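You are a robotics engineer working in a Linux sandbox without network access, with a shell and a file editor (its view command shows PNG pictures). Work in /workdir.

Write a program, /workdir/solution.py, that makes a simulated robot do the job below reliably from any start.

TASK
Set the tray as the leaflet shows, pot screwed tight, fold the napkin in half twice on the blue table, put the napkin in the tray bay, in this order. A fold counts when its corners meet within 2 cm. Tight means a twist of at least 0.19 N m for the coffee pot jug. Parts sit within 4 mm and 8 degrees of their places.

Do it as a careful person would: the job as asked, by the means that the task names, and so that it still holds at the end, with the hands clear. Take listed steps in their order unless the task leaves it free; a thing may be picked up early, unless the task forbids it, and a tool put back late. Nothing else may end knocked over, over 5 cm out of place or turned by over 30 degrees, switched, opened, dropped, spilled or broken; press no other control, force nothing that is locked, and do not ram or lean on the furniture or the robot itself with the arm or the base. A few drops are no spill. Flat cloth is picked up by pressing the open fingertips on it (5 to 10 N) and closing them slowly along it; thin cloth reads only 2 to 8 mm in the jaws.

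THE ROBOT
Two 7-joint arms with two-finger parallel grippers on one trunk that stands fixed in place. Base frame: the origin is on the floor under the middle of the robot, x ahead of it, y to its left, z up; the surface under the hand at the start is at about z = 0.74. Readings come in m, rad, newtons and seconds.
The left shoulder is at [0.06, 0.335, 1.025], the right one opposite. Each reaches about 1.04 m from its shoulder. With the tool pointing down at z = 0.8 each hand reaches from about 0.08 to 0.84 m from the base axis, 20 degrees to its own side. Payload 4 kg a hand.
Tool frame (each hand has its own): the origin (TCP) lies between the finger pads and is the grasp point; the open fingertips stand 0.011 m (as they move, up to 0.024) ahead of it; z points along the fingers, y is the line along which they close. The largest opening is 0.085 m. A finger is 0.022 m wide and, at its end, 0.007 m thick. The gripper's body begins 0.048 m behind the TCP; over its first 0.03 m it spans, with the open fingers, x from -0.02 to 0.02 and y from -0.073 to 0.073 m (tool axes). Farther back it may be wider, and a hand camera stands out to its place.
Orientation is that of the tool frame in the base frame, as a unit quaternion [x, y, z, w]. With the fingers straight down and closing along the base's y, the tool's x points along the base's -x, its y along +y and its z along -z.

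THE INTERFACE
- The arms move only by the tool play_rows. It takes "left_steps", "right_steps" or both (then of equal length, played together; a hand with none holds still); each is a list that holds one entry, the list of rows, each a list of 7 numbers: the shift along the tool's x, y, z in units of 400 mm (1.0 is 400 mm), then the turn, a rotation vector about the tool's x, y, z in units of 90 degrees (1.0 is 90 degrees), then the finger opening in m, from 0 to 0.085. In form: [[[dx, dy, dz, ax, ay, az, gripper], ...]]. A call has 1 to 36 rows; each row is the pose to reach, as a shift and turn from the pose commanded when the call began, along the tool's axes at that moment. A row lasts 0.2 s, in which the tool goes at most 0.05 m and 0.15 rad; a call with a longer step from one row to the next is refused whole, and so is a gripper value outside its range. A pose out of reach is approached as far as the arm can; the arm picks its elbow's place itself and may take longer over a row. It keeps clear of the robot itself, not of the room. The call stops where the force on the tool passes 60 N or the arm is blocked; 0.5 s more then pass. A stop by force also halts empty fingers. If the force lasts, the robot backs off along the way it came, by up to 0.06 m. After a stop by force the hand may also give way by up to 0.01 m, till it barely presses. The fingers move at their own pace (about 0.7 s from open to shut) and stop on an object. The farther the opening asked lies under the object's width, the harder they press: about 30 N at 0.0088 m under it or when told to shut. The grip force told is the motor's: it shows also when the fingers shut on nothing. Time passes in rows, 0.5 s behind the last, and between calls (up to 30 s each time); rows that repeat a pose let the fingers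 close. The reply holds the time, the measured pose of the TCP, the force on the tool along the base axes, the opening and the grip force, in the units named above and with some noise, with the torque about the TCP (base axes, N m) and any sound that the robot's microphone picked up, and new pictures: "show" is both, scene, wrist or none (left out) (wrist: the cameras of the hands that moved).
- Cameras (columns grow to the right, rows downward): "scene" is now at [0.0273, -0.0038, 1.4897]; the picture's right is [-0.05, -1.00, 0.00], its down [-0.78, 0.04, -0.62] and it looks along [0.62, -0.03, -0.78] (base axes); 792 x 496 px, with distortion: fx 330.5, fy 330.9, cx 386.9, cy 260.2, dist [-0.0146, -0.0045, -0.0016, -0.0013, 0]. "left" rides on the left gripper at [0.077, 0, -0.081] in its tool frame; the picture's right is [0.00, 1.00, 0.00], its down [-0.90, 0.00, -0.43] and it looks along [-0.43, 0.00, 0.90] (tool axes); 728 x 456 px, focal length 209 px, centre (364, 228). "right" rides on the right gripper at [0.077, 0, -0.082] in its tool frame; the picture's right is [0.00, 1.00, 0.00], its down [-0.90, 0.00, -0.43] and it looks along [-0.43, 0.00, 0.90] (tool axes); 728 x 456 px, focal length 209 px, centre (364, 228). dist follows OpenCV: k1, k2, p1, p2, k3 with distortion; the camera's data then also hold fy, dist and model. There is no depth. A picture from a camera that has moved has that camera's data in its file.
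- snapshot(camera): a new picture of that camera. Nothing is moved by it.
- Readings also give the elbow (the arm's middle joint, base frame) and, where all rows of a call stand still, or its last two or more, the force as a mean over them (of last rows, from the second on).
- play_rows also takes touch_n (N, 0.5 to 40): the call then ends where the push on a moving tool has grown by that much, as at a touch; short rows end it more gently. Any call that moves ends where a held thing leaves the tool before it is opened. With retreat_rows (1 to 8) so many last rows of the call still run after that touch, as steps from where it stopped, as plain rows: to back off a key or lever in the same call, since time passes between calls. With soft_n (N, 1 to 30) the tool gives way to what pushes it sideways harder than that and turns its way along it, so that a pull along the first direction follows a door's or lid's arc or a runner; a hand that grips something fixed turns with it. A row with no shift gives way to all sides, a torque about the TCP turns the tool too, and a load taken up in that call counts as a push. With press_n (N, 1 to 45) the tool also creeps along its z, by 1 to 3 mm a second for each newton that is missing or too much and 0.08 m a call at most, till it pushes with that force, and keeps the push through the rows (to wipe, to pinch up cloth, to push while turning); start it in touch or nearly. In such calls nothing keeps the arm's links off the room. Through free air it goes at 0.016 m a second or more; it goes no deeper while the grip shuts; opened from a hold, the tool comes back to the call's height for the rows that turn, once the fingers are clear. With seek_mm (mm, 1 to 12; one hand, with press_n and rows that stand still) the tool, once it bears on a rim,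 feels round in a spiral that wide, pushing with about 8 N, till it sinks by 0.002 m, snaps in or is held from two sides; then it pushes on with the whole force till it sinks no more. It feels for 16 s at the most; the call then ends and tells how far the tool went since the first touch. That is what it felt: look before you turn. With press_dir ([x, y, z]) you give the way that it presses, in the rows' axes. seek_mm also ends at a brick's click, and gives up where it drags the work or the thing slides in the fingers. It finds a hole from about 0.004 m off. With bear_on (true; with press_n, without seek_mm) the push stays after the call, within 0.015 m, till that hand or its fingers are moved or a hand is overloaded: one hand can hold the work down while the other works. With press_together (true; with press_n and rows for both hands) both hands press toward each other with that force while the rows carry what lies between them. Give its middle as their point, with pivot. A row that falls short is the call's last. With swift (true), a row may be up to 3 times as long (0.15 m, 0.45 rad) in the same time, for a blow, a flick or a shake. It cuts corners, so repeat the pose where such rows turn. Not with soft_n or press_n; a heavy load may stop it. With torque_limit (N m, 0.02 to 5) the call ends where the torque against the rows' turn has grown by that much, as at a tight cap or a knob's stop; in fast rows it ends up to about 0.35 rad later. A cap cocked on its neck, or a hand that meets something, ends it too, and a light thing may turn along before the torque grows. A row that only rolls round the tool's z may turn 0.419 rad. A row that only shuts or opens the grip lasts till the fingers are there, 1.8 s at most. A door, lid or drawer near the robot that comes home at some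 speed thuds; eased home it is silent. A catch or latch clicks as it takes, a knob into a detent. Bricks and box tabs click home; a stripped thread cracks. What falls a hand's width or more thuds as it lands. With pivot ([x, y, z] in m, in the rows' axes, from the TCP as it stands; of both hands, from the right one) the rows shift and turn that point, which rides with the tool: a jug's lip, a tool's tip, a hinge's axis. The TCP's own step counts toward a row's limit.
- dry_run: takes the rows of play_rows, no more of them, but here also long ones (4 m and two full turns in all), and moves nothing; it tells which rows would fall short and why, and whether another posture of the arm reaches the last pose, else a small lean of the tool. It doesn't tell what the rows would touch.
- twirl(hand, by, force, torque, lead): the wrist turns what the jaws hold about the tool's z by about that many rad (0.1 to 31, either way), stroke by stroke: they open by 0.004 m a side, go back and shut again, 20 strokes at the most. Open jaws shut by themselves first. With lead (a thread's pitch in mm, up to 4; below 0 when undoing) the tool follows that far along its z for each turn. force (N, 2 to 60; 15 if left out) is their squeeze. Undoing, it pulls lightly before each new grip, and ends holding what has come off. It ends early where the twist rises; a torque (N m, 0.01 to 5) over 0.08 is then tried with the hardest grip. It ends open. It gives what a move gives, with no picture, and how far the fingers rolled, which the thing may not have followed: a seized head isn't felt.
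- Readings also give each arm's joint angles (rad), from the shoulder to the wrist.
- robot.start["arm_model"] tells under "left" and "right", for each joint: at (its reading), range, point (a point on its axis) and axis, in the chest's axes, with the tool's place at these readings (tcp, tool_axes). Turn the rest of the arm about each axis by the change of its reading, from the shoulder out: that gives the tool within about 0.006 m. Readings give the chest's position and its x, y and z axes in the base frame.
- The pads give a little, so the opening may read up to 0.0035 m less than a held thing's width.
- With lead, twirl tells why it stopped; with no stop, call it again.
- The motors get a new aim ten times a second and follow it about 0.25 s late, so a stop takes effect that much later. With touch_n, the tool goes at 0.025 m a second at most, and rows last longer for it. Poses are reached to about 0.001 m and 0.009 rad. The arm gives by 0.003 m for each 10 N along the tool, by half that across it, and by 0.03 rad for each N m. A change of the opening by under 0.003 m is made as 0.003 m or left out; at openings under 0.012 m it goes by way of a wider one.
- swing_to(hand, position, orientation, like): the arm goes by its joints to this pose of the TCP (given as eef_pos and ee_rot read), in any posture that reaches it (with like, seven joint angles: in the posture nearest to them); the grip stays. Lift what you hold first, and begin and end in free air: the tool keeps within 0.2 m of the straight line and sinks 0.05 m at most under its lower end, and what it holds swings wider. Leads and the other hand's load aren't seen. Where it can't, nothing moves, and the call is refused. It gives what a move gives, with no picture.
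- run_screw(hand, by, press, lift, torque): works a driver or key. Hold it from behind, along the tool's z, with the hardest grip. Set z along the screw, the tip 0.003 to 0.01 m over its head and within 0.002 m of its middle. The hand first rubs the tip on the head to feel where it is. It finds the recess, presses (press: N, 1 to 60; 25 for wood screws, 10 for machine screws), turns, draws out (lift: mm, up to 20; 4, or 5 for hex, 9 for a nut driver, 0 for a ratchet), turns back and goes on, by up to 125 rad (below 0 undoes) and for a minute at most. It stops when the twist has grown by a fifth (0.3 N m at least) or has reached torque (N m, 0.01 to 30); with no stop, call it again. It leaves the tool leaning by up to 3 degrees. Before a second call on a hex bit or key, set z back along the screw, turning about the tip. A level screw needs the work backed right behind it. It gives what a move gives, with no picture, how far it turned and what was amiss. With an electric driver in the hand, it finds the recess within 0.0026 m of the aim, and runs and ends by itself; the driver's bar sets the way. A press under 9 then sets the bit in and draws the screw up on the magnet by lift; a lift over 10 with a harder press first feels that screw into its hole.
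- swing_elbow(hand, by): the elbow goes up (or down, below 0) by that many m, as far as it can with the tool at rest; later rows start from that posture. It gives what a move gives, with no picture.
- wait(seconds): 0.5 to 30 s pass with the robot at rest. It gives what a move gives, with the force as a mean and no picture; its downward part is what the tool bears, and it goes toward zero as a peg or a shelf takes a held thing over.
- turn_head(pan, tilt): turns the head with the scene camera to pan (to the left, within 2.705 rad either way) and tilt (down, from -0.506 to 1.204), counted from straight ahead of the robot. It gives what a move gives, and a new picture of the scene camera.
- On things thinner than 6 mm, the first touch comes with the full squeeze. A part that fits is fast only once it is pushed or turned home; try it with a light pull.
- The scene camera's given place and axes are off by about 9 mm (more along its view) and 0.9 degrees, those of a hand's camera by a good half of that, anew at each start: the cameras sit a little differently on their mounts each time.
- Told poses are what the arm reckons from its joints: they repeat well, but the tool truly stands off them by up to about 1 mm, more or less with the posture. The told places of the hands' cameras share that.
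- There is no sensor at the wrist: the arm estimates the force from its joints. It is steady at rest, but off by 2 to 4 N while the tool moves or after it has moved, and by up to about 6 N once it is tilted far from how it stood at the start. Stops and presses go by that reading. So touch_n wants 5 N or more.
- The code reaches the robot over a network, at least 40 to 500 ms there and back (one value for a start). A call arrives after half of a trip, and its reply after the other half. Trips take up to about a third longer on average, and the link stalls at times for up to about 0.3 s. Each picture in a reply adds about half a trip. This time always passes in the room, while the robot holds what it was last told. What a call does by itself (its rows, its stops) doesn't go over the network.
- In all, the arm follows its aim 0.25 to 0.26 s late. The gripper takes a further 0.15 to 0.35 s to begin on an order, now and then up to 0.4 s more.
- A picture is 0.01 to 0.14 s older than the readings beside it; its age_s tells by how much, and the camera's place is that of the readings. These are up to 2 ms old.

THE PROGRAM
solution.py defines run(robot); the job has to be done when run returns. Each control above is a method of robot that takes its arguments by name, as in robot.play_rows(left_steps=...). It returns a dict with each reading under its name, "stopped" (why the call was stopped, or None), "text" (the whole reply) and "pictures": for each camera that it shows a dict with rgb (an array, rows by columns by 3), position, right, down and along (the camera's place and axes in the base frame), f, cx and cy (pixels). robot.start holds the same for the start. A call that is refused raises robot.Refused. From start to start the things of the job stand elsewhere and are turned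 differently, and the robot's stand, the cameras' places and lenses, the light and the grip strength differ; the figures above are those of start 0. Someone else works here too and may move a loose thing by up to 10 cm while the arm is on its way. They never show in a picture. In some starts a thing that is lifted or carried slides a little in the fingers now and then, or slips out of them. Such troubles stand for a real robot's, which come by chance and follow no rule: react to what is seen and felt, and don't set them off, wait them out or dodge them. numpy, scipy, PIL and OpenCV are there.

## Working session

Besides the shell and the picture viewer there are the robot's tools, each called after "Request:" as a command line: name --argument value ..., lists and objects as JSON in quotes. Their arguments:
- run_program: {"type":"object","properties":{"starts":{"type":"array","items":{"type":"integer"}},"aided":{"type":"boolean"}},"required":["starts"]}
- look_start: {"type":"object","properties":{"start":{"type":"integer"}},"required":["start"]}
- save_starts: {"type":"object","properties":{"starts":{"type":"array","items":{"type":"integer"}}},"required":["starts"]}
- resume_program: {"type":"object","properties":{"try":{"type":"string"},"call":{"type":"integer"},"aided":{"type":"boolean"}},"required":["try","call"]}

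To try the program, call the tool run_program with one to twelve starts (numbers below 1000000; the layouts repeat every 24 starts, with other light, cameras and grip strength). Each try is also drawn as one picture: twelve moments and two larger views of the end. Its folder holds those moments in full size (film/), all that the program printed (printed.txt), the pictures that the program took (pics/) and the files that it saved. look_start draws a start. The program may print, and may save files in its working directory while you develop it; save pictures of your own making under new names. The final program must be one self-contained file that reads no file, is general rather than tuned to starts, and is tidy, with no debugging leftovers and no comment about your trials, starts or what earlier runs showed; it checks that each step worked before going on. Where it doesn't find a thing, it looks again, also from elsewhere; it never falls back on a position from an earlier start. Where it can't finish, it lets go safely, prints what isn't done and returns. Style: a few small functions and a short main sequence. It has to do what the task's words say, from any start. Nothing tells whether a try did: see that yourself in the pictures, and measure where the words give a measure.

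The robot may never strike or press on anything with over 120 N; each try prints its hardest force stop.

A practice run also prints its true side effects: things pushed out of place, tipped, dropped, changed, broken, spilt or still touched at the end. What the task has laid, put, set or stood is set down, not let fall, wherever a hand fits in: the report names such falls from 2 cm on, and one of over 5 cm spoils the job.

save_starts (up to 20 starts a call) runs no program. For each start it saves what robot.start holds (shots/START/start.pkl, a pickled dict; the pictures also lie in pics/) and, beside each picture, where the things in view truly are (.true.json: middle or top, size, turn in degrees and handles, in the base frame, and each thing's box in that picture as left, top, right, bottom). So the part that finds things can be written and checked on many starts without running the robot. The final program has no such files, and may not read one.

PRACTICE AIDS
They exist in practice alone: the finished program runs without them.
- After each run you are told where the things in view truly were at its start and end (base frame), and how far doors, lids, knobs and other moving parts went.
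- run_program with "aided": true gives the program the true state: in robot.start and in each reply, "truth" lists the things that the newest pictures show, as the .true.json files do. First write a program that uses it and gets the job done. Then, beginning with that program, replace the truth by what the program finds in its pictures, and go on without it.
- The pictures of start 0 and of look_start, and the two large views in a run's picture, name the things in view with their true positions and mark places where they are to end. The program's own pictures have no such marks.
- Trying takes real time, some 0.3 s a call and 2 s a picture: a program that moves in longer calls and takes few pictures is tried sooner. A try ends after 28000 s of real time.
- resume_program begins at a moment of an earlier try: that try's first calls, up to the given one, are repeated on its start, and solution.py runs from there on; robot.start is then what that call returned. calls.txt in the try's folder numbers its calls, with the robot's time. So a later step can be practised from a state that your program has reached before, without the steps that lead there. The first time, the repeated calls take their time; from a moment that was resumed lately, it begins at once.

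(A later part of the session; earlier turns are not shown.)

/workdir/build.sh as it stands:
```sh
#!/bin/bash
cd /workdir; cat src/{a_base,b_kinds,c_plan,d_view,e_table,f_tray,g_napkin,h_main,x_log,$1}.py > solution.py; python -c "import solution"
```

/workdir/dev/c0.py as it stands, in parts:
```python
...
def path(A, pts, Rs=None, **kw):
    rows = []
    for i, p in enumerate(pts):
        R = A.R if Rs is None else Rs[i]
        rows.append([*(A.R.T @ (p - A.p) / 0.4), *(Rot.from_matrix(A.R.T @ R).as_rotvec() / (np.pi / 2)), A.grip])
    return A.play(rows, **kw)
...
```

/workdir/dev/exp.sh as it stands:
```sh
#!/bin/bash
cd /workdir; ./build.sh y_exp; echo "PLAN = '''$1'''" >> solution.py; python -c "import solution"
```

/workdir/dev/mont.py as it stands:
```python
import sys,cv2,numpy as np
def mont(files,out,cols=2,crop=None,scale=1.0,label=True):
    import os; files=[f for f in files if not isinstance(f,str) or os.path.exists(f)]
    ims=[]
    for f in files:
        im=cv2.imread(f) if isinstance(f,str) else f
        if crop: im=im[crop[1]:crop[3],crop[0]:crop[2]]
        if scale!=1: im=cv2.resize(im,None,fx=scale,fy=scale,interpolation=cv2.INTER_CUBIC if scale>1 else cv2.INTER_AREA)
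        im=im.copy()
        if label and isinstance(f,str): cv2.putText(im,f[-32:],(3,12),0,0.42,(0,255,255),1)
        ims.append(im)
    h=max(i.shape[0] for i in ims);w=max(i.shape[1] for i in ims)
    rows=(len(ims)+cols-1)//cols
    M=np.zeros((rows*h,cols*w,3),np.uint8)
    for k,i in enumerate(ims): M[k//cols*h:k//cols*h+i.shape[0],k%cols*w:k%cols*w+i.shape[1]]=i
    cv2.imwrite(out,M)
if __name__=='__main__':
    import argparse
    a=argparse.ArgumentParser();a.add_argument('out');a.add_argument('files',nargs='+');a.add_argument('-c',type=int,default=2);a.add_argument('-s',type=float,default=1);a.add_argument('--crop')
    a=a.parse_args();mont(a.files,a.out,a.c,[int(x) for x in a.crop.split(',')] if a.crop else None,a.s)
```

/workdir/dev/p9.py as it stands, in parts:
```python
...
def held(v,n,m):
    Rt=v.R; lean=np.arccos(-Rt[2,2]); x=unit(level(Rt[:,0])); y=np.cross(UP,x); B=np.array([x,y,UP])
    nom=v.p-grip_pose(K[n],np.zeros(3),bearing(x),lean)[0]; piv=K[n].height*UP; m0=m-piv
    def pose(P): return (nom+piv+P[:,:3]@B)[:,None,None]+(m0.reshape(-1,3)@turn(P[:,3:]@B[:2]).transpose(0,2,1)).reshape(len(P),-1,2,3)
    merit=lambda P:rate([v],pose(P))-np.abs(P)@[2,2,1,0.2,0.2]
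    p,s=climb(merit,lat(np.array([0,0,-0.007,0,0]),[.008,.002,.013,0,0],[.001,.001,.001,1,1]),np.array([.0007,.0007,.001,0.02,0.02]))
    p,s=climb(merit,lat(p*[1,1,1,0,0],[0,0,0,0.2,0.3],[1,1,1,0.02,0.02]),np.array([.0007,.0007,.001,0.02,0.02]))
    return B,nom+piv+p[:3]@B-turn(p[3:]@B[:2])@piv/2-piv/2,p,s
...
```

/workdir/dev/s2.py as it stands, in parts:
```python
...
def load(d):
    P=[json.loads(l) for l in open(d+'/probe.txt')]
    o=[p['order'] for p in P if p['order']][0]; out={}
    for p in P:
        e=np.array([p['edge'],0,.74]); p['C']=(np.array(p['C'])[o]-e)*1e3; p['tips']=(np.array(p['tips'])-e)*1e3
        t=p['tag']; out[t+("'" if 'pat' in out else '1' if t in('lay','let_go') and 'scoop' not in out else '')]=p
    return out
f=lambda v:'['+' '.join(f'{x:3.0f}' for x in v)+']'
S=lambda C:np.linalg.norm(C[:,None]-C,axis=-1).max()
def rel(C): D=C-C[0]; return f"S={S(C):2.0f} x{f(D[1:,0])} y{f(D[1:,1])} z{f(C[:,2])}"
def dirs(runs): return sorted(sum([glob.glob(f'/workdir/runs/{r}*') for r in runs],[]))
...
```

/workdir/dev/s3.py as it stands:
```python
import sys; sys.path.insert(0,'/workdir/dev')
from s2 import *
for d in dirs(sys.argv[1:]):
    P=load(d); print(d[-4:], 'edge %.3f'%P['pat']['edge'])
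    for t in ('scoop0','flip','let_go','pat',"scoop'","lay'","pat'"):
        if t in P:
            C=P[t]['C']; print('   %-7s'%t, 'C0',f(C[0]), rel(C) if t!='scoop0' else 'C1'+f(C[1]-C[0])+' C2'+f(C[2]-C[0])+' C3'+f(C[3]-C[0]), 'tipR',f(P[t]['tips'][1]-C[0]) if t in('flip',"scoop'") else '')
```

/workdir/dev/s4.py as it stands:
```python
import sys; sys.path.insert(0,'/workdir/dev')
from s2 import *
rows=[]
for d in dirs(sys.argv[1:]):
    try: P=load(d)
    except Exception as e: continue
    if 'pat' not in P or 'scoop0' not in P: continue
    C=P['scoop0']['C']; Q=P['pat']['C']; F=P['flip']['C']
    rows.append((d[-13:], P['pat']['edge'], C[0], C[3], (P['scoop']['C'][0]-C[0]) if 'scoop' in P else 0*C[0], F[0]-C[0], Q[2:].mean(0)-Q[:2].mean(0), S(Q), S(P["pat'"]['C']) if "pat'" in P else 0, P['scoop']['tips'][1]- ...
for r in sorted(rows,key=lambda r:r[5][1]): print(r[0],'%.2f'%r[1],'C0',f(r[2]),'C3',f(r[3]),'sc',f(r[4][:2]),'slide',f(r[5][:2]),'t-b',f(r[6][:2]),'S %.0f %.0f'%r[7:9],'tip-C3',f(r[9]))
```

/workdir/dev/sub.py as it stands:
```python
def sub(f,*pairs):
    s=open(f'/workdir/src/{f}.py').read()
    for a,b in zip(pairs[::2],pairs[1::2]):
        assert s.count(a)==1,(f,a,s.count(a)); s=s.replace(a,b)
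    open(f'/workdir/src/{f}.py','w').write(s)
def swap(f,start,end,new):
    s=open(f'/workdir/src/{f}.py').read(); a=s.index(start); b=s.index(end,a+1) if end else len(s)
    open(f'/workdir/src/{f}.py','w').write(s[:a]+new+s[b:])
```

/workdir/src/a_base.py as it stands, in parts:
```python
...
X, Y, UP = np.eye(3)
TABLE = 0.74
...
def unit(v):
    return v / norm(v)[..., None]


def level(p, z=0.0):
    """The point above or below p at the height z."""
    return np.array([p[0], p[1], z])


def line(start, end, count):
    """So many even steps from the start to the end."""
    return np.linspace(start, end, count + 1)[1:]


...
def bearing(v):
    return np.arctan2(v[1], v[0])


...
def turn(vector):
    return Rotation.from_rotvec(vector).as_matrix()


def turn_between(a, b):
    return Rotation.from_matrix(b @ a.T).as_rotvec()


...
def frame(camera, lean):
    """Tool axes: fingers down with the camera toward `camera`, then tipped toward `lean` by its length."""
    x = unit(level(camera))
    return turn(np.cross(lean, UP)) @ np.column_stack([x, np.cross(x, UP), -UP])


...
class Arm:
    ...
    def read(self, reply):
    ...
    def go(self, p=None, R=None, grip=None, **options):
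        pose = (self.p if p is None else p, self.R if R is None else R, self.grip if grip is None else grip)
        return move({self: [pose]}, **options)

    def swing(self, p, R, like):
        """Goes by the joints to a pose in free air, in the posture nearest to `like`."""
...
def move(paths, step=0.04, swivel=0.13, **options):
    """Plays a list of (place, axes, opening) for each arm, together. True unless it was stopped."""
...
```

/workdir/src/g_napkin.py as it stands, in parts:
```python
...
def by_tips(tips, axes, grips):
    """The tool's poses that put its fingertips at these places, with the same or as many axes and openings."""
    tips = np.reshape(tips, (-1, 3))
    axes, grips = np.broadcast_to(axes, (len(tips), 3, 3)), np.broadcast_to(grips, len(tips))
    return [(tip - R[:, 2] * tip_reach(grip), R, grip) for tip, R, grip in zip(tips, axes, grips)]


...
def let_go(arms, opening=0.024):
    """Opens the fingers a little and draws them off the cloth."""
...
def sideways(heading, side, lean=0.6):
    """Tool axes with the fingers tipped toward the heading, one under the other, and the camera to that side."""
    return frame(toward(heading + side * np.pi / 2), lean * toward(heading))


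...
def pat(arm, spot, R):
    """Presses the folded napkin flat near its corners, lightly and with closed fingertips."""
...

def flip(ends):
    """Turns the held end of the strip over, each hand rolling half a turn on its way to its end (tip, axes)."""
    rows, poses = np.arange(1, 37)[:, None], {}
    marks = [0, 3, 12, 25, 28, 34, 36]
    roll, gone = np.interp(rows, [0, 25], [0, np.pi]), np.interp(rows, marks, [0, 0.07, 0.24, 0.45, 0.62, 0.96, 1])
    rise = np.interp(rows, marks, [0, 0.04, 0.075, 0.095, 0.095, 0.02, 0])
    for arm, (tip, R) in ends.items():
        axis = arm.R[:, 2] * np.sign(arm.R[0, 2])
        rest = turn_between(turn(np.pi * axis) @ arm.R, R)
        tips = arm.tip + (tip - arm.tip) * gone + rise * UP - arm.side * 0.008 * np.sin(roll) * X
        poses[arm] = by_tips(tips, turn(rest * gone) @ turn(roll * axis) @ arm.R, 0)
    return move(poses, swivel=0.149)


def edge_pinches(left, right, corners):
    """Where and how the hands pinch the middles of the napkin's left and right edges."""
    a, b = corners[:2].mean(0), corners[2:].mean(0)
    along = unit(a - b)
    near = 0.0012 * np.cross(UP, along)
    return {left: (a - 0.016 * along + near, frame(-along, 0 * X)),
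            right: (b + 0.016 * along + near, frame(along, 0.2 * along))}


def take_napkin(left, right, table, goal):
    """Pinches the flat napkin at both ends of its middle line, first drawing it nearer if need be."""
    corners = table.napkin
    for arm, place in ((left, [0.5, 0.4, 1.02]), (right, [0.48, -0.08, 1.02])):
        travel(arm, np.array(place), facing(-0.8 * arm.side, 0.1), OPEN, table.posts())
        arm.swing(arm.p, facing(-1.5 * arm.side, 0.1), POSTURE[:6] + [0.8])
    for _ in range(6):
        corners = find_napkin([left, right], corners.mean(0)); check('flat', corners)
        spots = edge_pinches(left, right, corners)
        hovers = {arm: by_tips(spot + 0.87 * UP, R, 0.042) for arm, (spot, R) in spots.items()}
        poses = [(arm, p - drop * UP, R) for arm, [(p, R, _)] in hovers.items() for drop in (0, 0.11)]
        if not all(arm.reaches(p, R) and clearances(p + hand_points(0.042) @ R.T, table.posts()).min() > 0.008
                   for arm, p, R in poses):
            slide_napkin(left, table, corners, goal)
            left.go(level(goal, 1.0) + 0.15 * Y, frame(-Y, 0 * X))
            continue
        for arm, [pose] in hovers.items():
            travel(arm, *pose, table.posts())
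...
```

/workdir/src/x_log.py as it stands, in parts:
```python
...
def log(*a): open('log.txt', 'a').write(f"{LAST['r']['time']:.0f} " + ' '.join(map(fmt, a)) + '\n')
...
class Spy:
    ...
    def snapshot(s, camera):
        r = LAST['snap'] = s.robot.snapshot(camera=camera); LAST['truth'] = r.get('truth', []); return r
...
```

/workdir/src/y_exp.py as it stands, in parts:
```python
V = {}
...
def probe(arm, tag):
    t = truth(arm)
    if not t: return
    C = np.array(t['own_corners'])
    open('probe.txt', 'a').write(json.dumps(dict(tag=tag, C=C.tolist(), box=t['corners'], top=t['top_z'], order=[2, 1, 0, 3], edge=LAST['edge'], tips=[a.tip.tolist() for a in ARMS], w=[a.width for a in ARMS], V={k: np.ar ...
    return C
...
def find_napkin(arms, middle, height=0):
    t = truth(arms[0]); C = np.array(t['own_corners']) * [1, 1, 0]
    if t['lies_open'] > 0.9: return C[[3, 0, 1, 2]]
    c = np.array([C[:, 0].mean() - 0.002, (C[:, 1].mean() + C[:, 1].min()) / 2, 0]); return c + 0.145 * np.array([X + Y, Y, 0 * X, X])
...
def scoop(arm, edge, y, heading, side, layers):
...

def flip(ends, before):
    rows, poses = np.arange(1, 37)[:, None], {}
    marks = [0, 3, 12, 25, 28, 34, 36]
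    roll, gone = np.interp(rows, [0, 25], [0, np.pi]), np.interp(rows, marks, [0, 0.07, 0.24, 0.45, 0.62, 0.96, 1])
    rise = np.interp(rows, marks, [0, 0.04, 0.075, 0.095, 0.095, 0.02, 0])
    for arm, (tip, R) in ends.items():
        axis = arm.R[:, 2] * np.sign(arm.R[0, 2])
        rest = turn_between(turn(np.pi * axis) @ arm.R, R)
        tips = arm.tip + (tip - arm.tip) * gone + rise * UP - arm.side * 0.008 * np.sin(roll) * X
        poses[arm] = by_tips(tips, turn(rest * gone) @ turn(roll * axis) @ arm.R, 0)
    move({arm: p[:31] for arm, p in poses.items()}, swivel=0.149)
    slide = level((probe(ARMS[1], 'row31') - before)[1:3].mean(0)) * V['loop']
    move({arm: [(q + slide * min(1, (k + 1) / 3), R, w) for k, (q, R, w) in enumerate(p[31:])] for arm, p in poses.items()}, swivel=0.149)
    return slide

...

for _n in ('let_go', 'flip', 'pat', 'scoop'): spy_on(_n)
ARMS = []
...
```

```bash
cd /workdir && python - <<'E'
s=open('src/y_exp.py').read()
a=s.index('def flip(ends, before)'); b=s.index("for _n in ('let_go'")
new='''def flip(ends):
    n = V['n']; rows, poses = np.arange(1, n + 1)[:, None] * 36 / n, {}
    roll, gone, rise = (np.interp(rows, *V[k]) for k in ('roll', 'gone', 'rise')); roll = roll * np.pi
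    for arm, (tip, R) in ends.items():
        axis = arm.R[:, 2] * np.sign(arm.R[0, 2])
        rest = turn_between(turn(np.pi * axis) @ arm.R, R)
        tips = arm.tip + (tip - arm.tip) * gone + rise * UP - arm.side * V['slack'] * np.sin(roll) * X
        poses[arm] = by_tips(tips, turn(rest * gone) @ turn(roll * axis) @ arm.R, 0)
    cuts = [0, *V['stops'], n]
    for a, b in zip(cuts, cuts[1:]):
        move({arm: p[a:b] for arm, p in poses.items()}, swivel=0.149)
        if V['stops']: probe(ARMS[1], 'row%d' % b); ARMS[0].robot.snapshot(camera='left')

def fold_second(left, right, table, spine):
    slant = np.interp(table.edge, [0.37, 0.455], [0.25, 0.03])
    right.go(level(spine, 0.88) - 0.115 * X + 0.065 * Y, frame(Y, 0.25 * Y))
    right.swing(level(spine, 0.87) - 0.16 * X, sideways(slant, -1), like=[0.7, 1.1, -0.9, 1.5, 1.7, 1.1, 2.7])
    C = probe(right, 'scoop0'); held, lying = level(C[[0, 3]].mean(0)) + [-0.001, 0.0015, 0], level(C[1:3].mean(0)) + [0.001, -0.001, 0]
    scoop(right, table.edge, held[1] - V['inset'], slant, -1, 2)
    across = unit(held - lying)
    ahead, heading = np.cross(across, UP), 2 * bearing(across) - np.pi - slant
    def mirrored(tip, further, beyond, height):
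        way = 2 * (tip - (held + lying) / 2) @ across + beyond
        return level(tip - way * across + further * ahead, TABLE + height)
    lean = np.interp(table.edge, [0.355, 0.455], [0.6, V['lean']])
    flip({left: (mirrored(left.tip, *V['L']), frame(across, -0.25 * ahead)),
          right: (mirrored(right.tip, *V['R']), sideways(heading, 1, lean))})
    if V['pin']:
        let_go([left])
        spot = level(right.tip + V['pin'][0] * ahead + V['pin'][1] * across, TABLE); R = frame(across, -V['pin'][2] * ahead)
        move({left: by_tips([spot + 0.05 * UP + 0.02 * ahead, spot + 0.025 * UP], R, 0)})
        move({left: by_tips(spot + 0.003 * UP, R, 0)}, step=0.006)
        left.go(press_n=4); log('pin', left.tip - spot, left.force); probe(right, 'pin')
    aside = [*[right.tip] * 4, *line(right.tip, right.tip - 0.035 * across + 0.003 * UP, 5)]
    paths = {right: by_tips(aside, right.R, V['w'])}
    if not V['pin']: paths[left] = by_tips([left.tip] * 9, left.R, [0.012, 0.018] + [0.024] * 7)
    move(paths)
    let_go([right] if V['pin'] else [left, right])
    if V['pin']: left.go(left.p + 0.04 * UP, step=0.01)
    left.go(np.array([0.55, 0.4, 0.95]))
    pat(right, np.array([table.edge + 0.018, lying[1] + 0.025, TABLE]), frame(Y, 0 * X))
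    return find_napkin([right], lying)

M = [0, 3, 12, 25, 28, 34, 36]
V.update(adv=0.006, inset=0.017, lean=0.6, w=0.012, L=[0.001, 0.005, 0.016], R=[0.005, -0.001, 0.014], bay=0, n=36, stops=[], pin=None, slack=0.008,
         roll=([0, 25], [0, 1]), gone=(M, [0, 0.07, 0.24, 0.45, 0.62, 0.96, 1]), rise=(M, [0, 0.04, 0.075, 0.095, 0.095, 0.02, 0]))
'''
open('src/y_exp.py','w').write(s[:a]+new+s[b:])
E
dev/exp.sh "V.update(stops=[3,7,12,18,25,28,31,34])"
```

```text
(no output)
```

Request:
run_program --starts '[1227,1219,1205,1234]' --aided true

```text
start 1227: the program ran to its end; ended at 106 s after 64 calls; force stops 0; side effects: none; picture: runs/065_start1227/film.png
truly, at the start (base frame, m): coffee pot boiler middle [0.829, -0.126, 0.772], turned -115.0 degrees; coffee funnel middle [0.52, -0.388, 0.779], turned -96.0 degrees; filter gasket middle [0.512, -0.458, 0.762], turned -96.0 degrees; coffee pot lid middle [0.722, -0.093, 0.757], turned -93.0 degrees; demitasse middle [0.642, -0.683, 0.762], turned 11.0 degrees; demitasse middle [0.537, -0.553, 0.762], turned 161.0 degrees; blue sugar bowl middle [0.548, -0.074, 0.758], turned -85.0 degrees; sugar bowl lid middle [0.624, -0.128, 0.755], turned -107.0 degrees; coffee pot jug middle [0.529, -0.2, 0.775], turned 96.0 degrees; napkin middle [0.678, 0.186, 0.74], its own corners [[0.57, 0.38, 0.741], [0.487, 0.089, 0.741], [0.778, 0.0, 0.741], [0.86, 0.291, 0.742]], 100% lying open; blue table top [0.815, -0.15, 0.74], turned -90.0 degrees; tray bay top [0.72, -0.482, 0.745], turned -90.0 degrees; funnel rest middle [0.516, -0.423, 0.759], turned -96.0 degrees; coffee tray middle [0.72, -0.4, 0.75], turned -90.0 degrees
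truly, at the end (base frame, m): coffee pot boiler middle [0.829, -0.126, 0.772], turned -115.0 degrees; coffee funnel middle [0.52, -0.388, 0.779], turned -96.0 degrees; filter gasket middle [0.512, -0.458, 0.762], turned -96.0 degrees; coffee pot lid middle [0.722, -0.093, 0.757], turned -93.0 degrees; blue sugar bowl middle [0.548, -0.074, 0.758], turned -85.0 degrees; sugar bowl lid middle [0.624, -0.128, 0.755], turned -107.0 degrees; coffee pot jug middle [0.529, -0.2, 0.775], turned 96.0 degrees; napkin middle [0.503, 0.056, 0.744], its own corners [[0.422, -0.001, 0.736], [0.425, 0.006, 0.727], [0.428, 0.003, 0.724], [0.437, -0.004, 0.743]], 25% lying open; blue table top [0.815, -0.15, 0.74], turned -90.0 degrees; tray bay top [0.72, -0.482, 0.745], turned -90.0 degrees

start 1219: the program ran to its end; ended at 113 s after 64 calls; force stops 0; side effects: none; picture: runs/065_start1219/film.png
truly, at the start (base frame, m): coffee pot boiler middle [0.836, -0.073, 0.772], turned -102.0 degrees; coffee funnel middle [0.496, -0.315, 0.779], turned -97.0 degrees; filter gasket middle [0.487, -0.384, 0.762], turned -97.0 degrees; coffee pot lid middle [0.714, -0.078, 0.757], turned -68.0 degrees; demitasse middle [0.477, -0.476, 0.762], turned 150.0 degrees; demitasse middle [0.616, -0.626, 0.762], turned 51.0 degrees; blue sugar bowl middle [0.471, -0.034, 0.758], turned -80.0 degrees; sugar bowl lid middle [0.579, -0.07, 0.755], turned -172.0 degrees; coffee pot jug middle [0.487, -0.141, 0.775], turned 89.0 degrees; napkin middle [0.606, 0.219, 0.74], its own corners [[0.447, 0.374, 0.741], [0.452, 0.071, 0.741], [0.755, 0.07, 0.741], [0.751, 0.372, 0.742]], 100% lying open; blue table top [0.765, -0.1, 0.74], turned -90.0 degrees; tray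 bay top [0.67, -0.432, 0.745], turned -90.0 degrees; funnel rest middle [0.491, -0.35, 0.759], turned -97.0 degrees; coffee tray middle [0.67, -0.35, 0.75], turned -90.0 degrees
truly, at the end (base frame, m): coffee pot boiler middle [0.836, -0.073, 0.772], turned -102.0 degrees; coffee funnel middle [0.496, -0.315, 0.779], turned -97.0 degrees; filter gasket middle [0.487, -0.384, 0.762], turned -97.0 degrees; coffee pot lid middle [0.714, -0.078, 0.757], turned -68.0 degrees; demitasse middle [0.477, -0.476, 0.762], turned 150.0 degrees; blue sugar bowl middle [0.471, -0.034, 0.758], turned -80.0 degrees; sugar bowl lid middle [0.579, -0.07, 0.755], turned -172.0 degrees; coffee pot jug middle [0.487, -0.141, 0.775], turned 89.0 degrees; napkin middle [0.455, 0.07, 0.744], its own corners [[0.386, -0.01, 0.732], [0.38, 0.009, 0.736], [0.386, 0.005, 0.733], [0.387, 0.001, 0.748]], 26% lying open; blue table top [0.765, -0.1, 0.74], turned -90.0 degrees; tray bay top [0.67, -0.432, 0.745], turned -90.0 degrees; funnel rest middle [0.491, -0.35, 0.759], turned -97.0 degrees

start 1205: the program ran to its end; ended at 106 s after 64 calls; force stops 0; side effects: none; picture: runs/065_start1205/film.png
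truly, at the start (base frame, m): coffee pot boiler middle [0.7, -0.075, 0.772], turned -90.0 degrees; coffee funnel middle [0.425, -0.244, 0.779], turned -86.0 degrees; filter gasket middle [0.43, -0.314, 0.762], turned -86.0 degrees; coffee pot lid middle [0.603, -0.097, 0.757], turned -91.0 degrees; demitasse middle [0.455, -0.478, 0.762], turned -108.0 degrees; demitasse middle [0.472, -0.63, 0.762], turned 56.0 degrees; blue sugar bowl middle [0.847, -0.047, 0.758], turned 162.0 degrees; sugar bowl lid middle [0.548, -0.012, 0.755], turned -84.0 degrees; coffee pot jug middle [0.41, -0.106, 0.775], turned 100.0 degrees; napkin middle [0.571, 0.205, 0.74], its own corners [[0.374, 0.306, 0.741], [0.467, 0.019, 0.741], [0.758, 0.107, 0.741], [0.664, 0.394, 0.742]], 100% lying open; blue table top [0.715, -0.1, 0.74], turned -90.0 degrees; tray bay top [0.62, -0.432, 0.745], turned -90.0 degrees; coffee tray middle [0.62, -0.35, 0.75], turned -90.0 degrees; funnel rest middle [0.427, -0.279, 0.759], turned -86.0 degrees; coffee tray leaflet middle [0.889, -0.34, 0.873], turned -96.0 degrees
truly, at the end (base frame, m): coffee pot boiler middle [0.7, -0.075, 0.772], turned -90.0 degrees; coffee funnel middle [0.425, -0.244, 0.779], turned -86.0 degrees; filter gasket middle [0.43, -0.314, 0.762], turned -86.0 degrees; coffee pot lid middle [0.603, -0.097, 0.757], turned -91.0 degrees; demitasse middle [0.455, -0.478, 0.762], turned -108.0 degrees; sugar bowl lid middle [0.548, -0.012, 0.755], turned -84.0 degrees; coffee pot jug middle [0.41, -0.106, 0.775], turned 100.0 degrees; napkin middle [0.409, 0.084, 0.744], its own corners [[0.329, 0.018, 0.742], [0.331, 0.021, 0.735], [0.332, 0.016, 0.733], [0.335, 0.027, 0.746]], 27% lying open; blue table top [0.715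, -0.1, 0.74], turned -90.0 degrees; tray bay top [0.62, -0.432, 0.745], turned -90.0 degrees; funnel rest middle [0.427, -0.279, 0.759], turned -86.0 degrees

start 1234: the program ran to its end; ended at 107 s after 64 calls; force stops 0; side effects: none; picture: runs/065_start1234/film.png
truly, at the start (base frame, m): coffee pot boiler middle [0.891, -0.11, 0.772], turned -92.0 degrees; coffee funnel middle [0.482, -0.268, 0.779], turned -85.0 degrees; filter gasket middle [0.488, -0.338, 0.762], turned -85.0 degrees; coffee pot lid middle [0.698, -0.054, 0.757], turned -78.0 degrees; demitasse middle [0.488, -0.432, 0.762], turned -109.0 degrees; demitasse middle [0.472, -0.583, 0.762], turned 137.0 degrees; blue sugar bowl middle [0.481, -0.033, 0.758], turned -105.0 degrees; sugar bowl lid middle [0.615, -0.082, 0.755], turned -90.0 degrees; coffee pot jug middle [0.473, -0.139, 0.775], turned -22.0 degrees; napkin middle [0.696, 0.169, 0.74], its own corners [[0.542, 0.329, 0.741], [0.537, 0.027, 0.741], [0.84, 0.015, 0.741], [0.846, 0.317, 0.742]], 100% lying open; blue table top [0.765, -0.1, 0.74], turned -90.0 degrees; tray bay top [0.67, -0.432, 0.745], turned -90.0 degrees; coffee tray middle [0.67, -0.35, 0.75], turned -90.0 degrees; funnel rest middle [0.485, -0.303, 0.759], turned -85.0 degrees; coffee tray leaflet middle [0.912, -0.403, 0.873], turned -88.0 degrees
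truly, at the end (base frame, m): coffee funnel middle [0.482, -0.268, 0.779], turned -85.0 degrees; filter gasket middle [0.488, -0.338, 0.762], turned -85.0 degrees; coffee pot lid middle [0.698, -0.054, 0.757], turned -78.0 degrees; demitasse middle [0.488, -0.432, 0.762], turned -109.0 degrees; blue sugar bowl middle [0.481, -0.033, 0.758], turned -105.0 degrees; sugar bowl lid middle [0.615, -0.082, 0.755], turned -90.0 degrees; coffee pot jug middle [0.473, -0.139, 0.775], turned -22.0 degrees; napkin middle [0.462, 0.077, 0.744], its own corners [[0.381, 0.024, 0.741], [0.379, 0.02, 0.739], [0.384, 0.016, 0.736], [0.394, 0.017, 0.744]], 26% lying open; blue table top [0.765, -0.1, 0.74], turned -90.0 degrees; tray bay top [0.67, -0.432, 0.745], turned -90.0 degrees; funnel rest middle [0.485, -0.303, 0.759], turned -85.0 degrees
```

```bash
cd /workdir && cat > dev/s5.py <<'E'
import sys; sys.path.insert(0,'/workdir/dev')
from s2 import *
for d in dirs(sys.argv[1:]):
    P=load(d); C=P['scoop0']['C']
    print(d[-4:], f(C[0]), ' '.join(t[3:]+f((P[t]['C'][0]-C[0])[:3]) for t in P if t.startswith('row')), '| pat', rel(P['pat']['C']))
E
python dev/s5.py 065; rm -f v/m.png; ls runs/065_start1219/pics/*left.png | wc -l;  python dev/mont.py v/m.png $(ls runs/065_start1219/pics/*right.png | tail -12 | head -9) $(ls runs/065_start1219/pics/*left.png | tail -9) -c 5 -s 0.55
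```

```text
1205 [-19  12  -9] 3[  0   0   0] 7[ -1   0   0] 12[ -1   1   1] 18[ -2   2   0] 25[ -2   4   0] 28[ -2   3   0] 31[ -2   3   0] 34[ -2   3   0] 36[ -4   4   4] | pat S=17 x[ -1  -3   3] y[  5   2  11] z[ -7  -5   2   6]
1219 [-16   6  -7] 3[  0   0   0] 7[  0   0   1] 12[  1  -2   0] 18[  1  -2   0] 25[  0  -1   2] 28[ -1   0   1] 31[  0   0   0] 34[ -1  -1   0] 36[ -3  -1   2] | pat S=20 x[ -6   0   1] y[  4 -15  -4] z[ -7  -4  -8   8]
1227 [-16   7  -7] 3[  0   0   0] 7[  1  -1   0] 12[  1  -2   0] 18[  1  -2   0] 25[  0  -1   2] 28[ -1   0   1] 31[  0   0   0] 34[ -2   1  -1] 36[ -8   3   4] | pat S=22 x[ -3  -6   9] y[  3  -4  -7] z[-16 -13  -4   3]
1234 [-15  10  -7] 3[  0   0   0] 7[ -1   1   2] 12[ -2   2   2] 18[ -3   4   2] 25[ -3   5   2] 28[ -3   5   2] 31[ -3   5   2] 34[ -3   5   3] 36[ -5   6   4] | pat S=16 x[ -5  -3  10] y[  4   8   1] z[ -4  -1   1   4]
12
```

View /workdir/v/m.png

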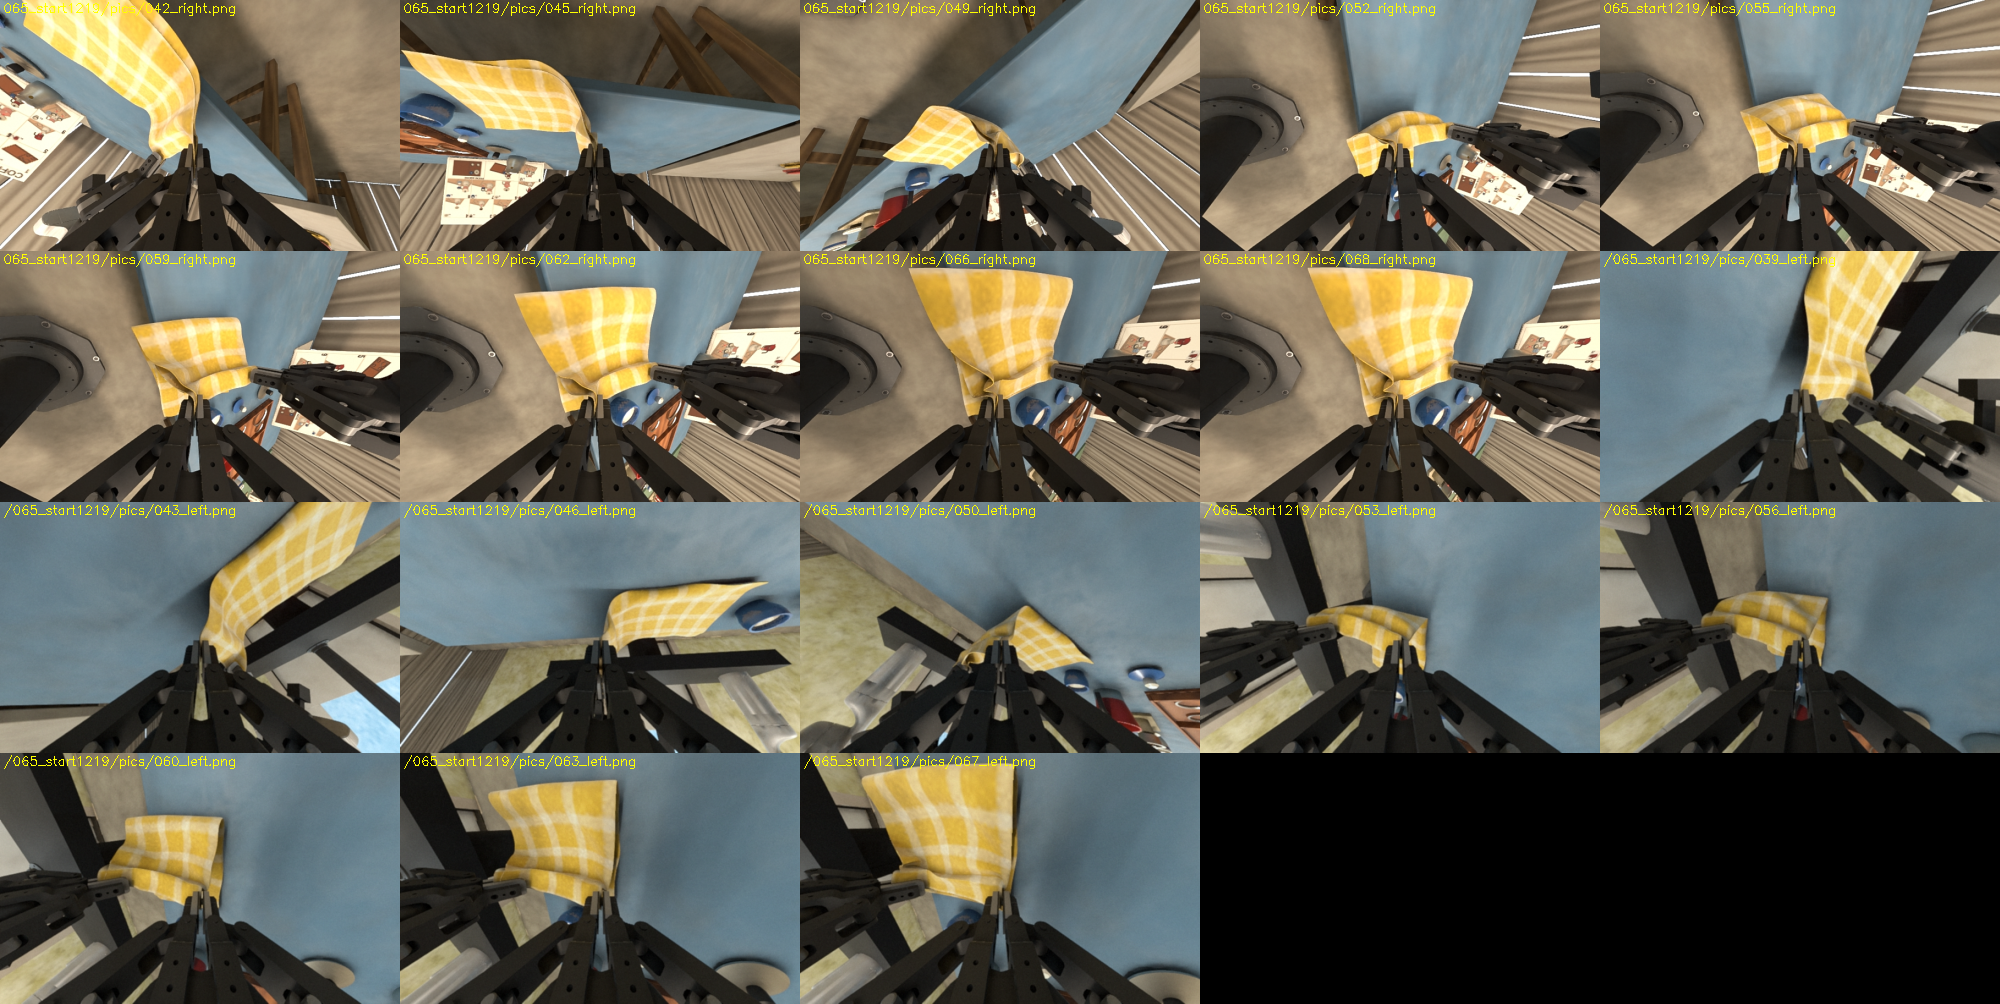

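```bash
cd /workdir && cat > dev/s6.py <<'E'
"""best common shift of the top pair"""
import sys; sys.path.insert(0,'/workdir/dev')
from s2 import *
G={}
for d in dirs(sys.argv[1:]):
    try: P=load(d)
    except Exception: continue
    if 'pat' not in P: print(d,'no pat'); continue
    V=P['scoop0']['V']; Q=P['pat']['C'].copy(); B=P["pat'"]['C'].copy() if "pat'" in P else None
    if V.get('loop'): Q[2:,:2]-=(P['row31']['C']-P['scoop0']['C'])[:2,:2].mean(0)
    G.setdefault(json.dumps(V),[]).append((d[-4:],P['pat']['edge'],Q,B,P))
Vs=[json.loads(k) for k in G]; keys=[k for k in Vs[0] if any(v.get(k)!=Vs[0][k] for v in Vs)]
for k,L in G.items():
    print('==',{q:json.loads(k).get(q) for q in keys})
    for d,e,Q,B,P in sorted(L,key=lambda a:a[1]): print('  ',d,'%.2f'%e,'w%.1f'%(P['flip']['w'][1]*1e3),'slide',f((Q[0]-P['scoop0']['C'][0])[:2]),rel(Q),('| '+rel(B).split(' z')[0]) if B is not None else '')
    def SS(dx,dy,i): return np.array([S(r[i]+np.array([[0,0,0]]*2+[[dx,dy,0]]*2)) for r in L if r[i] is not None])
    cost=lambda dx,dy:(np.r_[SS(dx,dy,2),SS(dx,dy,3)]**4).mean()
    best=min(((dx,dy) for dx in range(-16,17) for dy in range(-16,17)),key=lambda a:cost(*a))
    T=np.array([(r[2][2:].mean(0)-r[2][:2].mean(0))[:2] for r in L])
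    print('   t-b',T.mean(0).round(1),T.std(0).round(1),'best shift',best,'table',f(np.sort(SS(*best,2))),'bay',f(np.sort(SS(*best,3))))
E
python dev/s6.py 062 064 059
```

```text
== {}
   2021 0.35 w2.4 slide [ -1   1] S=14 x[ -2  -5  -2] y[  5   7   6] z[ -6  -2   5   7] | S=10 x[ -4 -10  -5] y[ -1  -2   2]
   1205 0.35 w2.0 slide [ -1  -5] S=15 x[ -7 -13  -7] y[  3   7   4] z[ -7  -4  -3   1] | S=16 x[ -9 -16 -10] y[ -2   1  -4]
   1229 0.35 w2.9 slide [ -5   5] S=17 x[ -1   0  11] y[  4   7  -6] z[ -4   1   2   3] | S=18 x[ -5  -3   8] y[  0  -3 -11]
   1171 0.40 w2.4 slide [ -1   0] S=14 x[ -4  -7   2] y[  1  -3   5] z[ -6  -4  -4   4] | S=18 x[ -6  -9  -4] y[ -5 -12   5]
   2026 0.40 w1.9 slide [ -3  -1] S=22 x[ -4  -4  -5] y[  4  -5 -10] z[-20 -15 -18  -1] | S=26 x[ -1  15  -7] y[  5  -7   2]
   2035 0.40 w2.4 slide [ -6   5] S=18 x[ -2   2  13] y[  3   6  -3] z[ -8  -3   1   4] | S=16 x[ -6  -4   7] y[ -2   0  -5]
   2050 0.40 w2.3 slide [  1 -17] S=16 x[ -3 -12  -7] y[ -1  10   6] z[-10  -5  -9   2] | S=19 x[ -6 -17 -16] y[ -4   6   8]
   1219 0.40 w2.7 slide [ -6   6] S=17 x[ -3  -4   7] y[  4   4  -1] z[-11  -6  -1   4] | S=11 x[ -7  -9   1] y[ -2  -2  -4]
   1234 0.40 w2.4 slide [ -5   5] S=19 x[ -2   6  15] y[  4   4  -3] z[ -6  -1   1   4] | S=13 x[ -6   0   5] y[ -3   0  -5]
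   1162 0.41 w1.9 slide [ -4  -5] S=15 x[ -5  -8  -1] y[  1   7   7] z[-11  -8  -4   2] | S=12 x[ -6 -12  -5] y[ -4   3   0]
   1210 0.41 w2.0 slide [ -1  -2] S=12 x[ -2   0   2] y[  4  -6   5] z[ -6  -4   1   4] | S=17 x[ -6  -4  -2] y[  0  -9   7]
   2019 0.45 w2.3 slide [ -4   5] S=14 x[ -3  -5   4] y[  4   1   3] z[ -6  -2   2   7] | S=12 x[ -6 -10  -1] y[ -1  -5  -3]
   2034 0.45 w2.8 slide [ -6   5] S=18 x[ -2  -8   3] y[  4   1  -3] z[-12  -7  -1   5] | S=14 x[ -6 -14  -5] y[ -1  -1  -5]
   1203 0.45 w2.7 slide [ -3   6] S=16 x[ -3  -6   4] y[  4  -2 -10] z[ -6   0   3   2] | S=14 x[ -5  -8   3] y[ -2  -4 -13]
   1218 0.45 w2.1 slide [ -1  -5] S=15 x[ -5 -12  -4] y[  4   8   5] z[ -8  -4  -3   2] | S=18 x[ -8 -18 -11] y[ -4   2  -3]
   1227 0.45 w2.0 slide [ -6   4] S=24 x[ -2  -1   2] y[  3 -20 -13] z[-12  -9 -16  -6] | S=21 x[ -3  -1  -8] y[ -3 -21  -2]
   t-b [ 0.3 -1. ] [5.1 6.4] best shift (1, 2) table [ 13  14  15  15  15  16  16  16  16  17  17  17  18  19  21  22] bay [  9  10  11  12  13  13  14  15  16  17  17  17  18  19  20  26]
== {}
   1229 0.35 w2.4 slide [ -1   4] S=22 x[ -2  15  16] y[  4  -4  -7] z[ -5   0   2   5] 
   1258 0.40 w1.9 slide [ -6  -2] S=19 x[ -5  -2  12] y[  2   9  -3] z[ -7  -4   1   5] 
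   1267 0.40 w2.2 slide [  0  -3] S=29 x[ -4  16   8] y[  4 -14  -2] z[ -7  -2   9   5] 
   1242 0.45 w2.2 slide [ -2   0] S=16 x[ -4   5   9] y[  4  -8  -0] z[ -6  -2  -1   6] 
   1266 0.45 w2.1 slide [ -1   0] S=15 x[ -6   2   7] y[  5  -8   2] z[ -5  -2  -2   5] 
   t-b [10.8 -5.5] [3.9 4.1] best shift (-10, 4) table [ 12  12  13  20  21] bay []
== {}
   1253 0.35 w2.9 slide [ -3   5] S=21 x[ -3   9  11] y[  6  -3   2] z[ -6   0  12  12] 
   1277 0.35 w2.5 slide [ -3   5] S=15 x[ -5   4   6] y[  7  -2   6] z[ -3   0   1   9] 
   1243 0.40 w2.0 slide [ -1  -1] S=18 x[ -4   6  10] y[  5 -10   0] z[ -6  -2  -1   6] 
   1282 0.40 w2.0 slide [ -3   4] S=21 x[ -4  14  15] y[  5  -6  -4] z[ -5   0   3   6] 
   1251 0.45 w2.0 slide [ -3   6] S=21 x[ -3  11  15] y[  4  -3  -7] z[ -5  -1   1   4] 
   t-b [11.7 -5.2] [3.  2.5] best shift (-11, 2) table [ 12  12  14  16  18] bay []
```

```bash
cd /workdir && python dev/s6.py 063; cat > dev/s7.py <<'E'
import sys; sys.path.insert(0,'/workdir/dev')
from s2 import *
for d in dirs(sys.argv[1:]):
    P=load(d); s=d[-4:]+' %.2f '%P['pat']['edge']+str(P['pat']['V'].get('head',''))
    for t in ('scoop','row7','row12','row18','row25','flip','let_go','pat'):
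        if t in P:
            C=P[t]['C']; tip=P['flip' if t in('let_go','pat') else t]['tips'][1]; s+=f' {t}:'+f(C[3]-tip)+f(C[2]-C[3])
    print(s.replace('[ ','[').replace('  ',' '))
E
python dev/s7.py 063 065
```

```text
== {'head': 0.25}
   1229 0.35 w2.4 slide [  2  -6] S=27 x[ -3  13   9] y[  1 -21 -14] z[ -7  -1   1   3] 
   1258 0.40 w2.9 slide [  2  -9] S=21 x[ -3  10   7] y[  1 -15  -9] z[ -7  -1   0   4] 
   1267 0.40 w2.5 slide [ -5   4] S=27 x[ -2   9  17] y[  4  -5 -14] z[ -6  -2   4   4] 
   1242 0.45 w2.2 slide [ -1  -2] S=13 x[ -4   3   6] y[  1 -10  -3] z[ -6  -2   1   3] 
   1266 0.45 w2.1 slide [ -2  -1] S=30 x[ -4   9   8] y[  2 -25 -11] z[ -9  -5  -2   3] 
   t-b [ 10.7 -13.6] [2.5 4.4] best shift (-9, 13) table [ 12  12  13  14  15] bay []
== {'head': 0.55}
   1253 0.35 w2.4 slide [  1  -2] S=17 x[ -2   3   9] y[  3  -8  -3] z[ -7   0   0   7] 
   1277 0.35 w2.5 slide [  0   1] S=41 x[ -3  19  12] y[  4 -31 -17] z[ -7   0   1   3] 
   1243 0.40 w2.0 slide [ -1  -3] S=41 x[ -4  22  13] y[  0 -31 -18] z[ -6  -1   1   8] 
   1282 0.40 w2.4 slide [  3 -11] S=20 x[ -3   5  10] y[  1 -17 -12] z[ -7  -2  -1   3] 
   1251 0.45 w2.5 slide [  4 -16] S=12 x[ -3   2   6] y[  0 -11  -3] z[ -1  -2   1   4] 
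   t-b [ 11.6 -15.9] [5.6 8.2] best shift (-15, 16) table [ 12  17  19  20  20] bay []
1229 0.35 0.25 scoop:[-12  0 15][-6  6  7] flip:[-9 -8 15][-5  0  7] let_go:[-9 -36 -18][ 5 -9  0] pat:[-8 -38 -16][ 4 -7 -2]
1242 0.45 0.25 scoop:[-12  5 16][-4  7  6] flip:[-12 -12 13][-5 -2  5] let_go:[-14 -24 -13][-4 -5 -6] pat:[-14 -24 -15][-3 -7 -2]
1243 0.40 0.55 scoop:[-10  4 13][-6  6  8] flip:[-6 -12 13][-4 -4  6] let_go:[-4 -37 -1][ 6 -10 -16] pat:[-5 -39 -10][ 9 -13 -7]
1251 0.45 0.55 scoop:[-12  5 17][-4  7  7] flip:[-8 -14 15][-4 -4  5] let_go:[-8 -36 -14][-4 -8 -2] pat:[-8 -36 -14][-4 -8 -3]
1253 0.35 0.55 scoop:[-11  1 15][-6  4  8] flip:[-7 -7 15][-7  3  5] let_go:[-9 -23 -14][-6 -5  0] pat:[-9 -23 -12][-6 -5 -7]
1258 0.40 0.25 scoop:[-13  3 16][-4  5  6] flip:[-11 -10 16][-5 -1  4] let_go:[-11 -34 -17][ 3 -7 -4] pat:[-11 -35 -15][ 3 -6 -4]
1266 0.45 0.25 scoop:[-13  4 17][-5  7  8] flip:[-13 -10 15][-6 -3  6] let_go:[-13 -31 -17][ 1 -14 -2] pat:[-14 -31 -15][ 1 -14 -5]
1267 0.40 0.25 scoop:[-12  1 16][-6  6  8] flip:[-11 -6 14][-6 -4  7] let_go:[-5 -26 -11][-3 -1 -6] pat:[-8 -28 -15][-8  9  0]
1277 0.35 0.55 scoop:[-10  2 14][-5  5  7] flip:[-5 -9 14][-6  1  6] let_go:[-3 -34 -5][-7  0 -13] pat:[-6 -34 -16][ 7 -14 -2]
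1282 0.40 0.55 scoop:[-12  3 16][-4  6  6] flip:[-6 -13 15][-4 -4  5] let_go:[-5 -40 -16][-5 -4 -2] pat:[-6 -40 -15][-5 -5 -4]
1205 0.35 scoop:[-9  1 11][-4  6  6] row7:[-7  1 12][ 0  3  8] row12:[-7 -1 12][ 2  0  9] row18:[-5 -1 12][-2 -3  7] row25:[-8 -2 11][-5  2  7] flip:[-9 -1 11][-4  5  7] let_go:[-17 -4 -7][-6 -9 -4] pat:[-17 -4 -8][-6 -9 -4]
1219 0.40 scoop:[-14 -0 19][-5  7  6] row7:[-13  1 21][ 0  3  9] row12:[-12 -1 22][ 0  0  9] row18:[-12 -3 21][-2 -3  7] row25:[-14 -5 20][-4 -2  5] flip:[-14 -3 20][-5 -1  6] let_go:[-23 -22  1][-10 -1 -8] pat:[-27 -24 -6][-1 -11 -16]
1227 0.45 scoop:[-13  2 18][-5  7  8] row7:[-11  3 20][-2  2 11] row12:[-9  0 21][-2  0 10] row18:[-9 -3 21][-5 -2  9] row25:[-12 -6 19][-6 -1  7] flip:[-13 -7 18][-6  0  8] let_go:[-25 -24 -5][-12  2 -8] pat:[-29 -31 -13][-15  3 -7]
1234 0.40 scoop:[-12  3 16][-7  3 10] row7:[-9  2 18][-5  1 11] row12:[-7  0 18][-5 -1 11] row18:[-8 -4 17][-6 -1 10] row25:[-10 -5 15][-7 -1  9] flip:[-11 -2 16][-7  1  9] let_go:[-16 -12 -3][-14  7  2] pat:[-18 -11 -10][-13  7 -3]
```

```bash
cd /workdir && python - <<'E'
import sys; sys.path.insert(0,'dev')
from sub import sub
sub('y_exp', "sideways(heading, 1, lean))})", "sideways(heading if V['head'] is None else V['head'], 1, lean))})",
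"    aside = [*[right.tip] * 4, *line(right.tip, right.tip - 0.035 * across + 0.003 * UP, 5)]", "    way = -across + V['inplane'] * UP * (across @ right.R[:, 1]) / right.R[2, 1]\n    aside = [*[right.tip] * 4, *line(right.tip, right.tip + 0.035 * way + 0.003 * UP, 5)]",
"V.update(adv=0.006,", "V.update(head=None, inplane=0, adv=0.006,")
E
dev/exp.sh "V.update(pin=[0.035, 0.008, 0.45]); V.update(pick({}, dict(adv=0.001, head=0.25, inplane=1, lean=1.0, R=[0, -0.006, 0.014])))"
```

```text
(no output)
```

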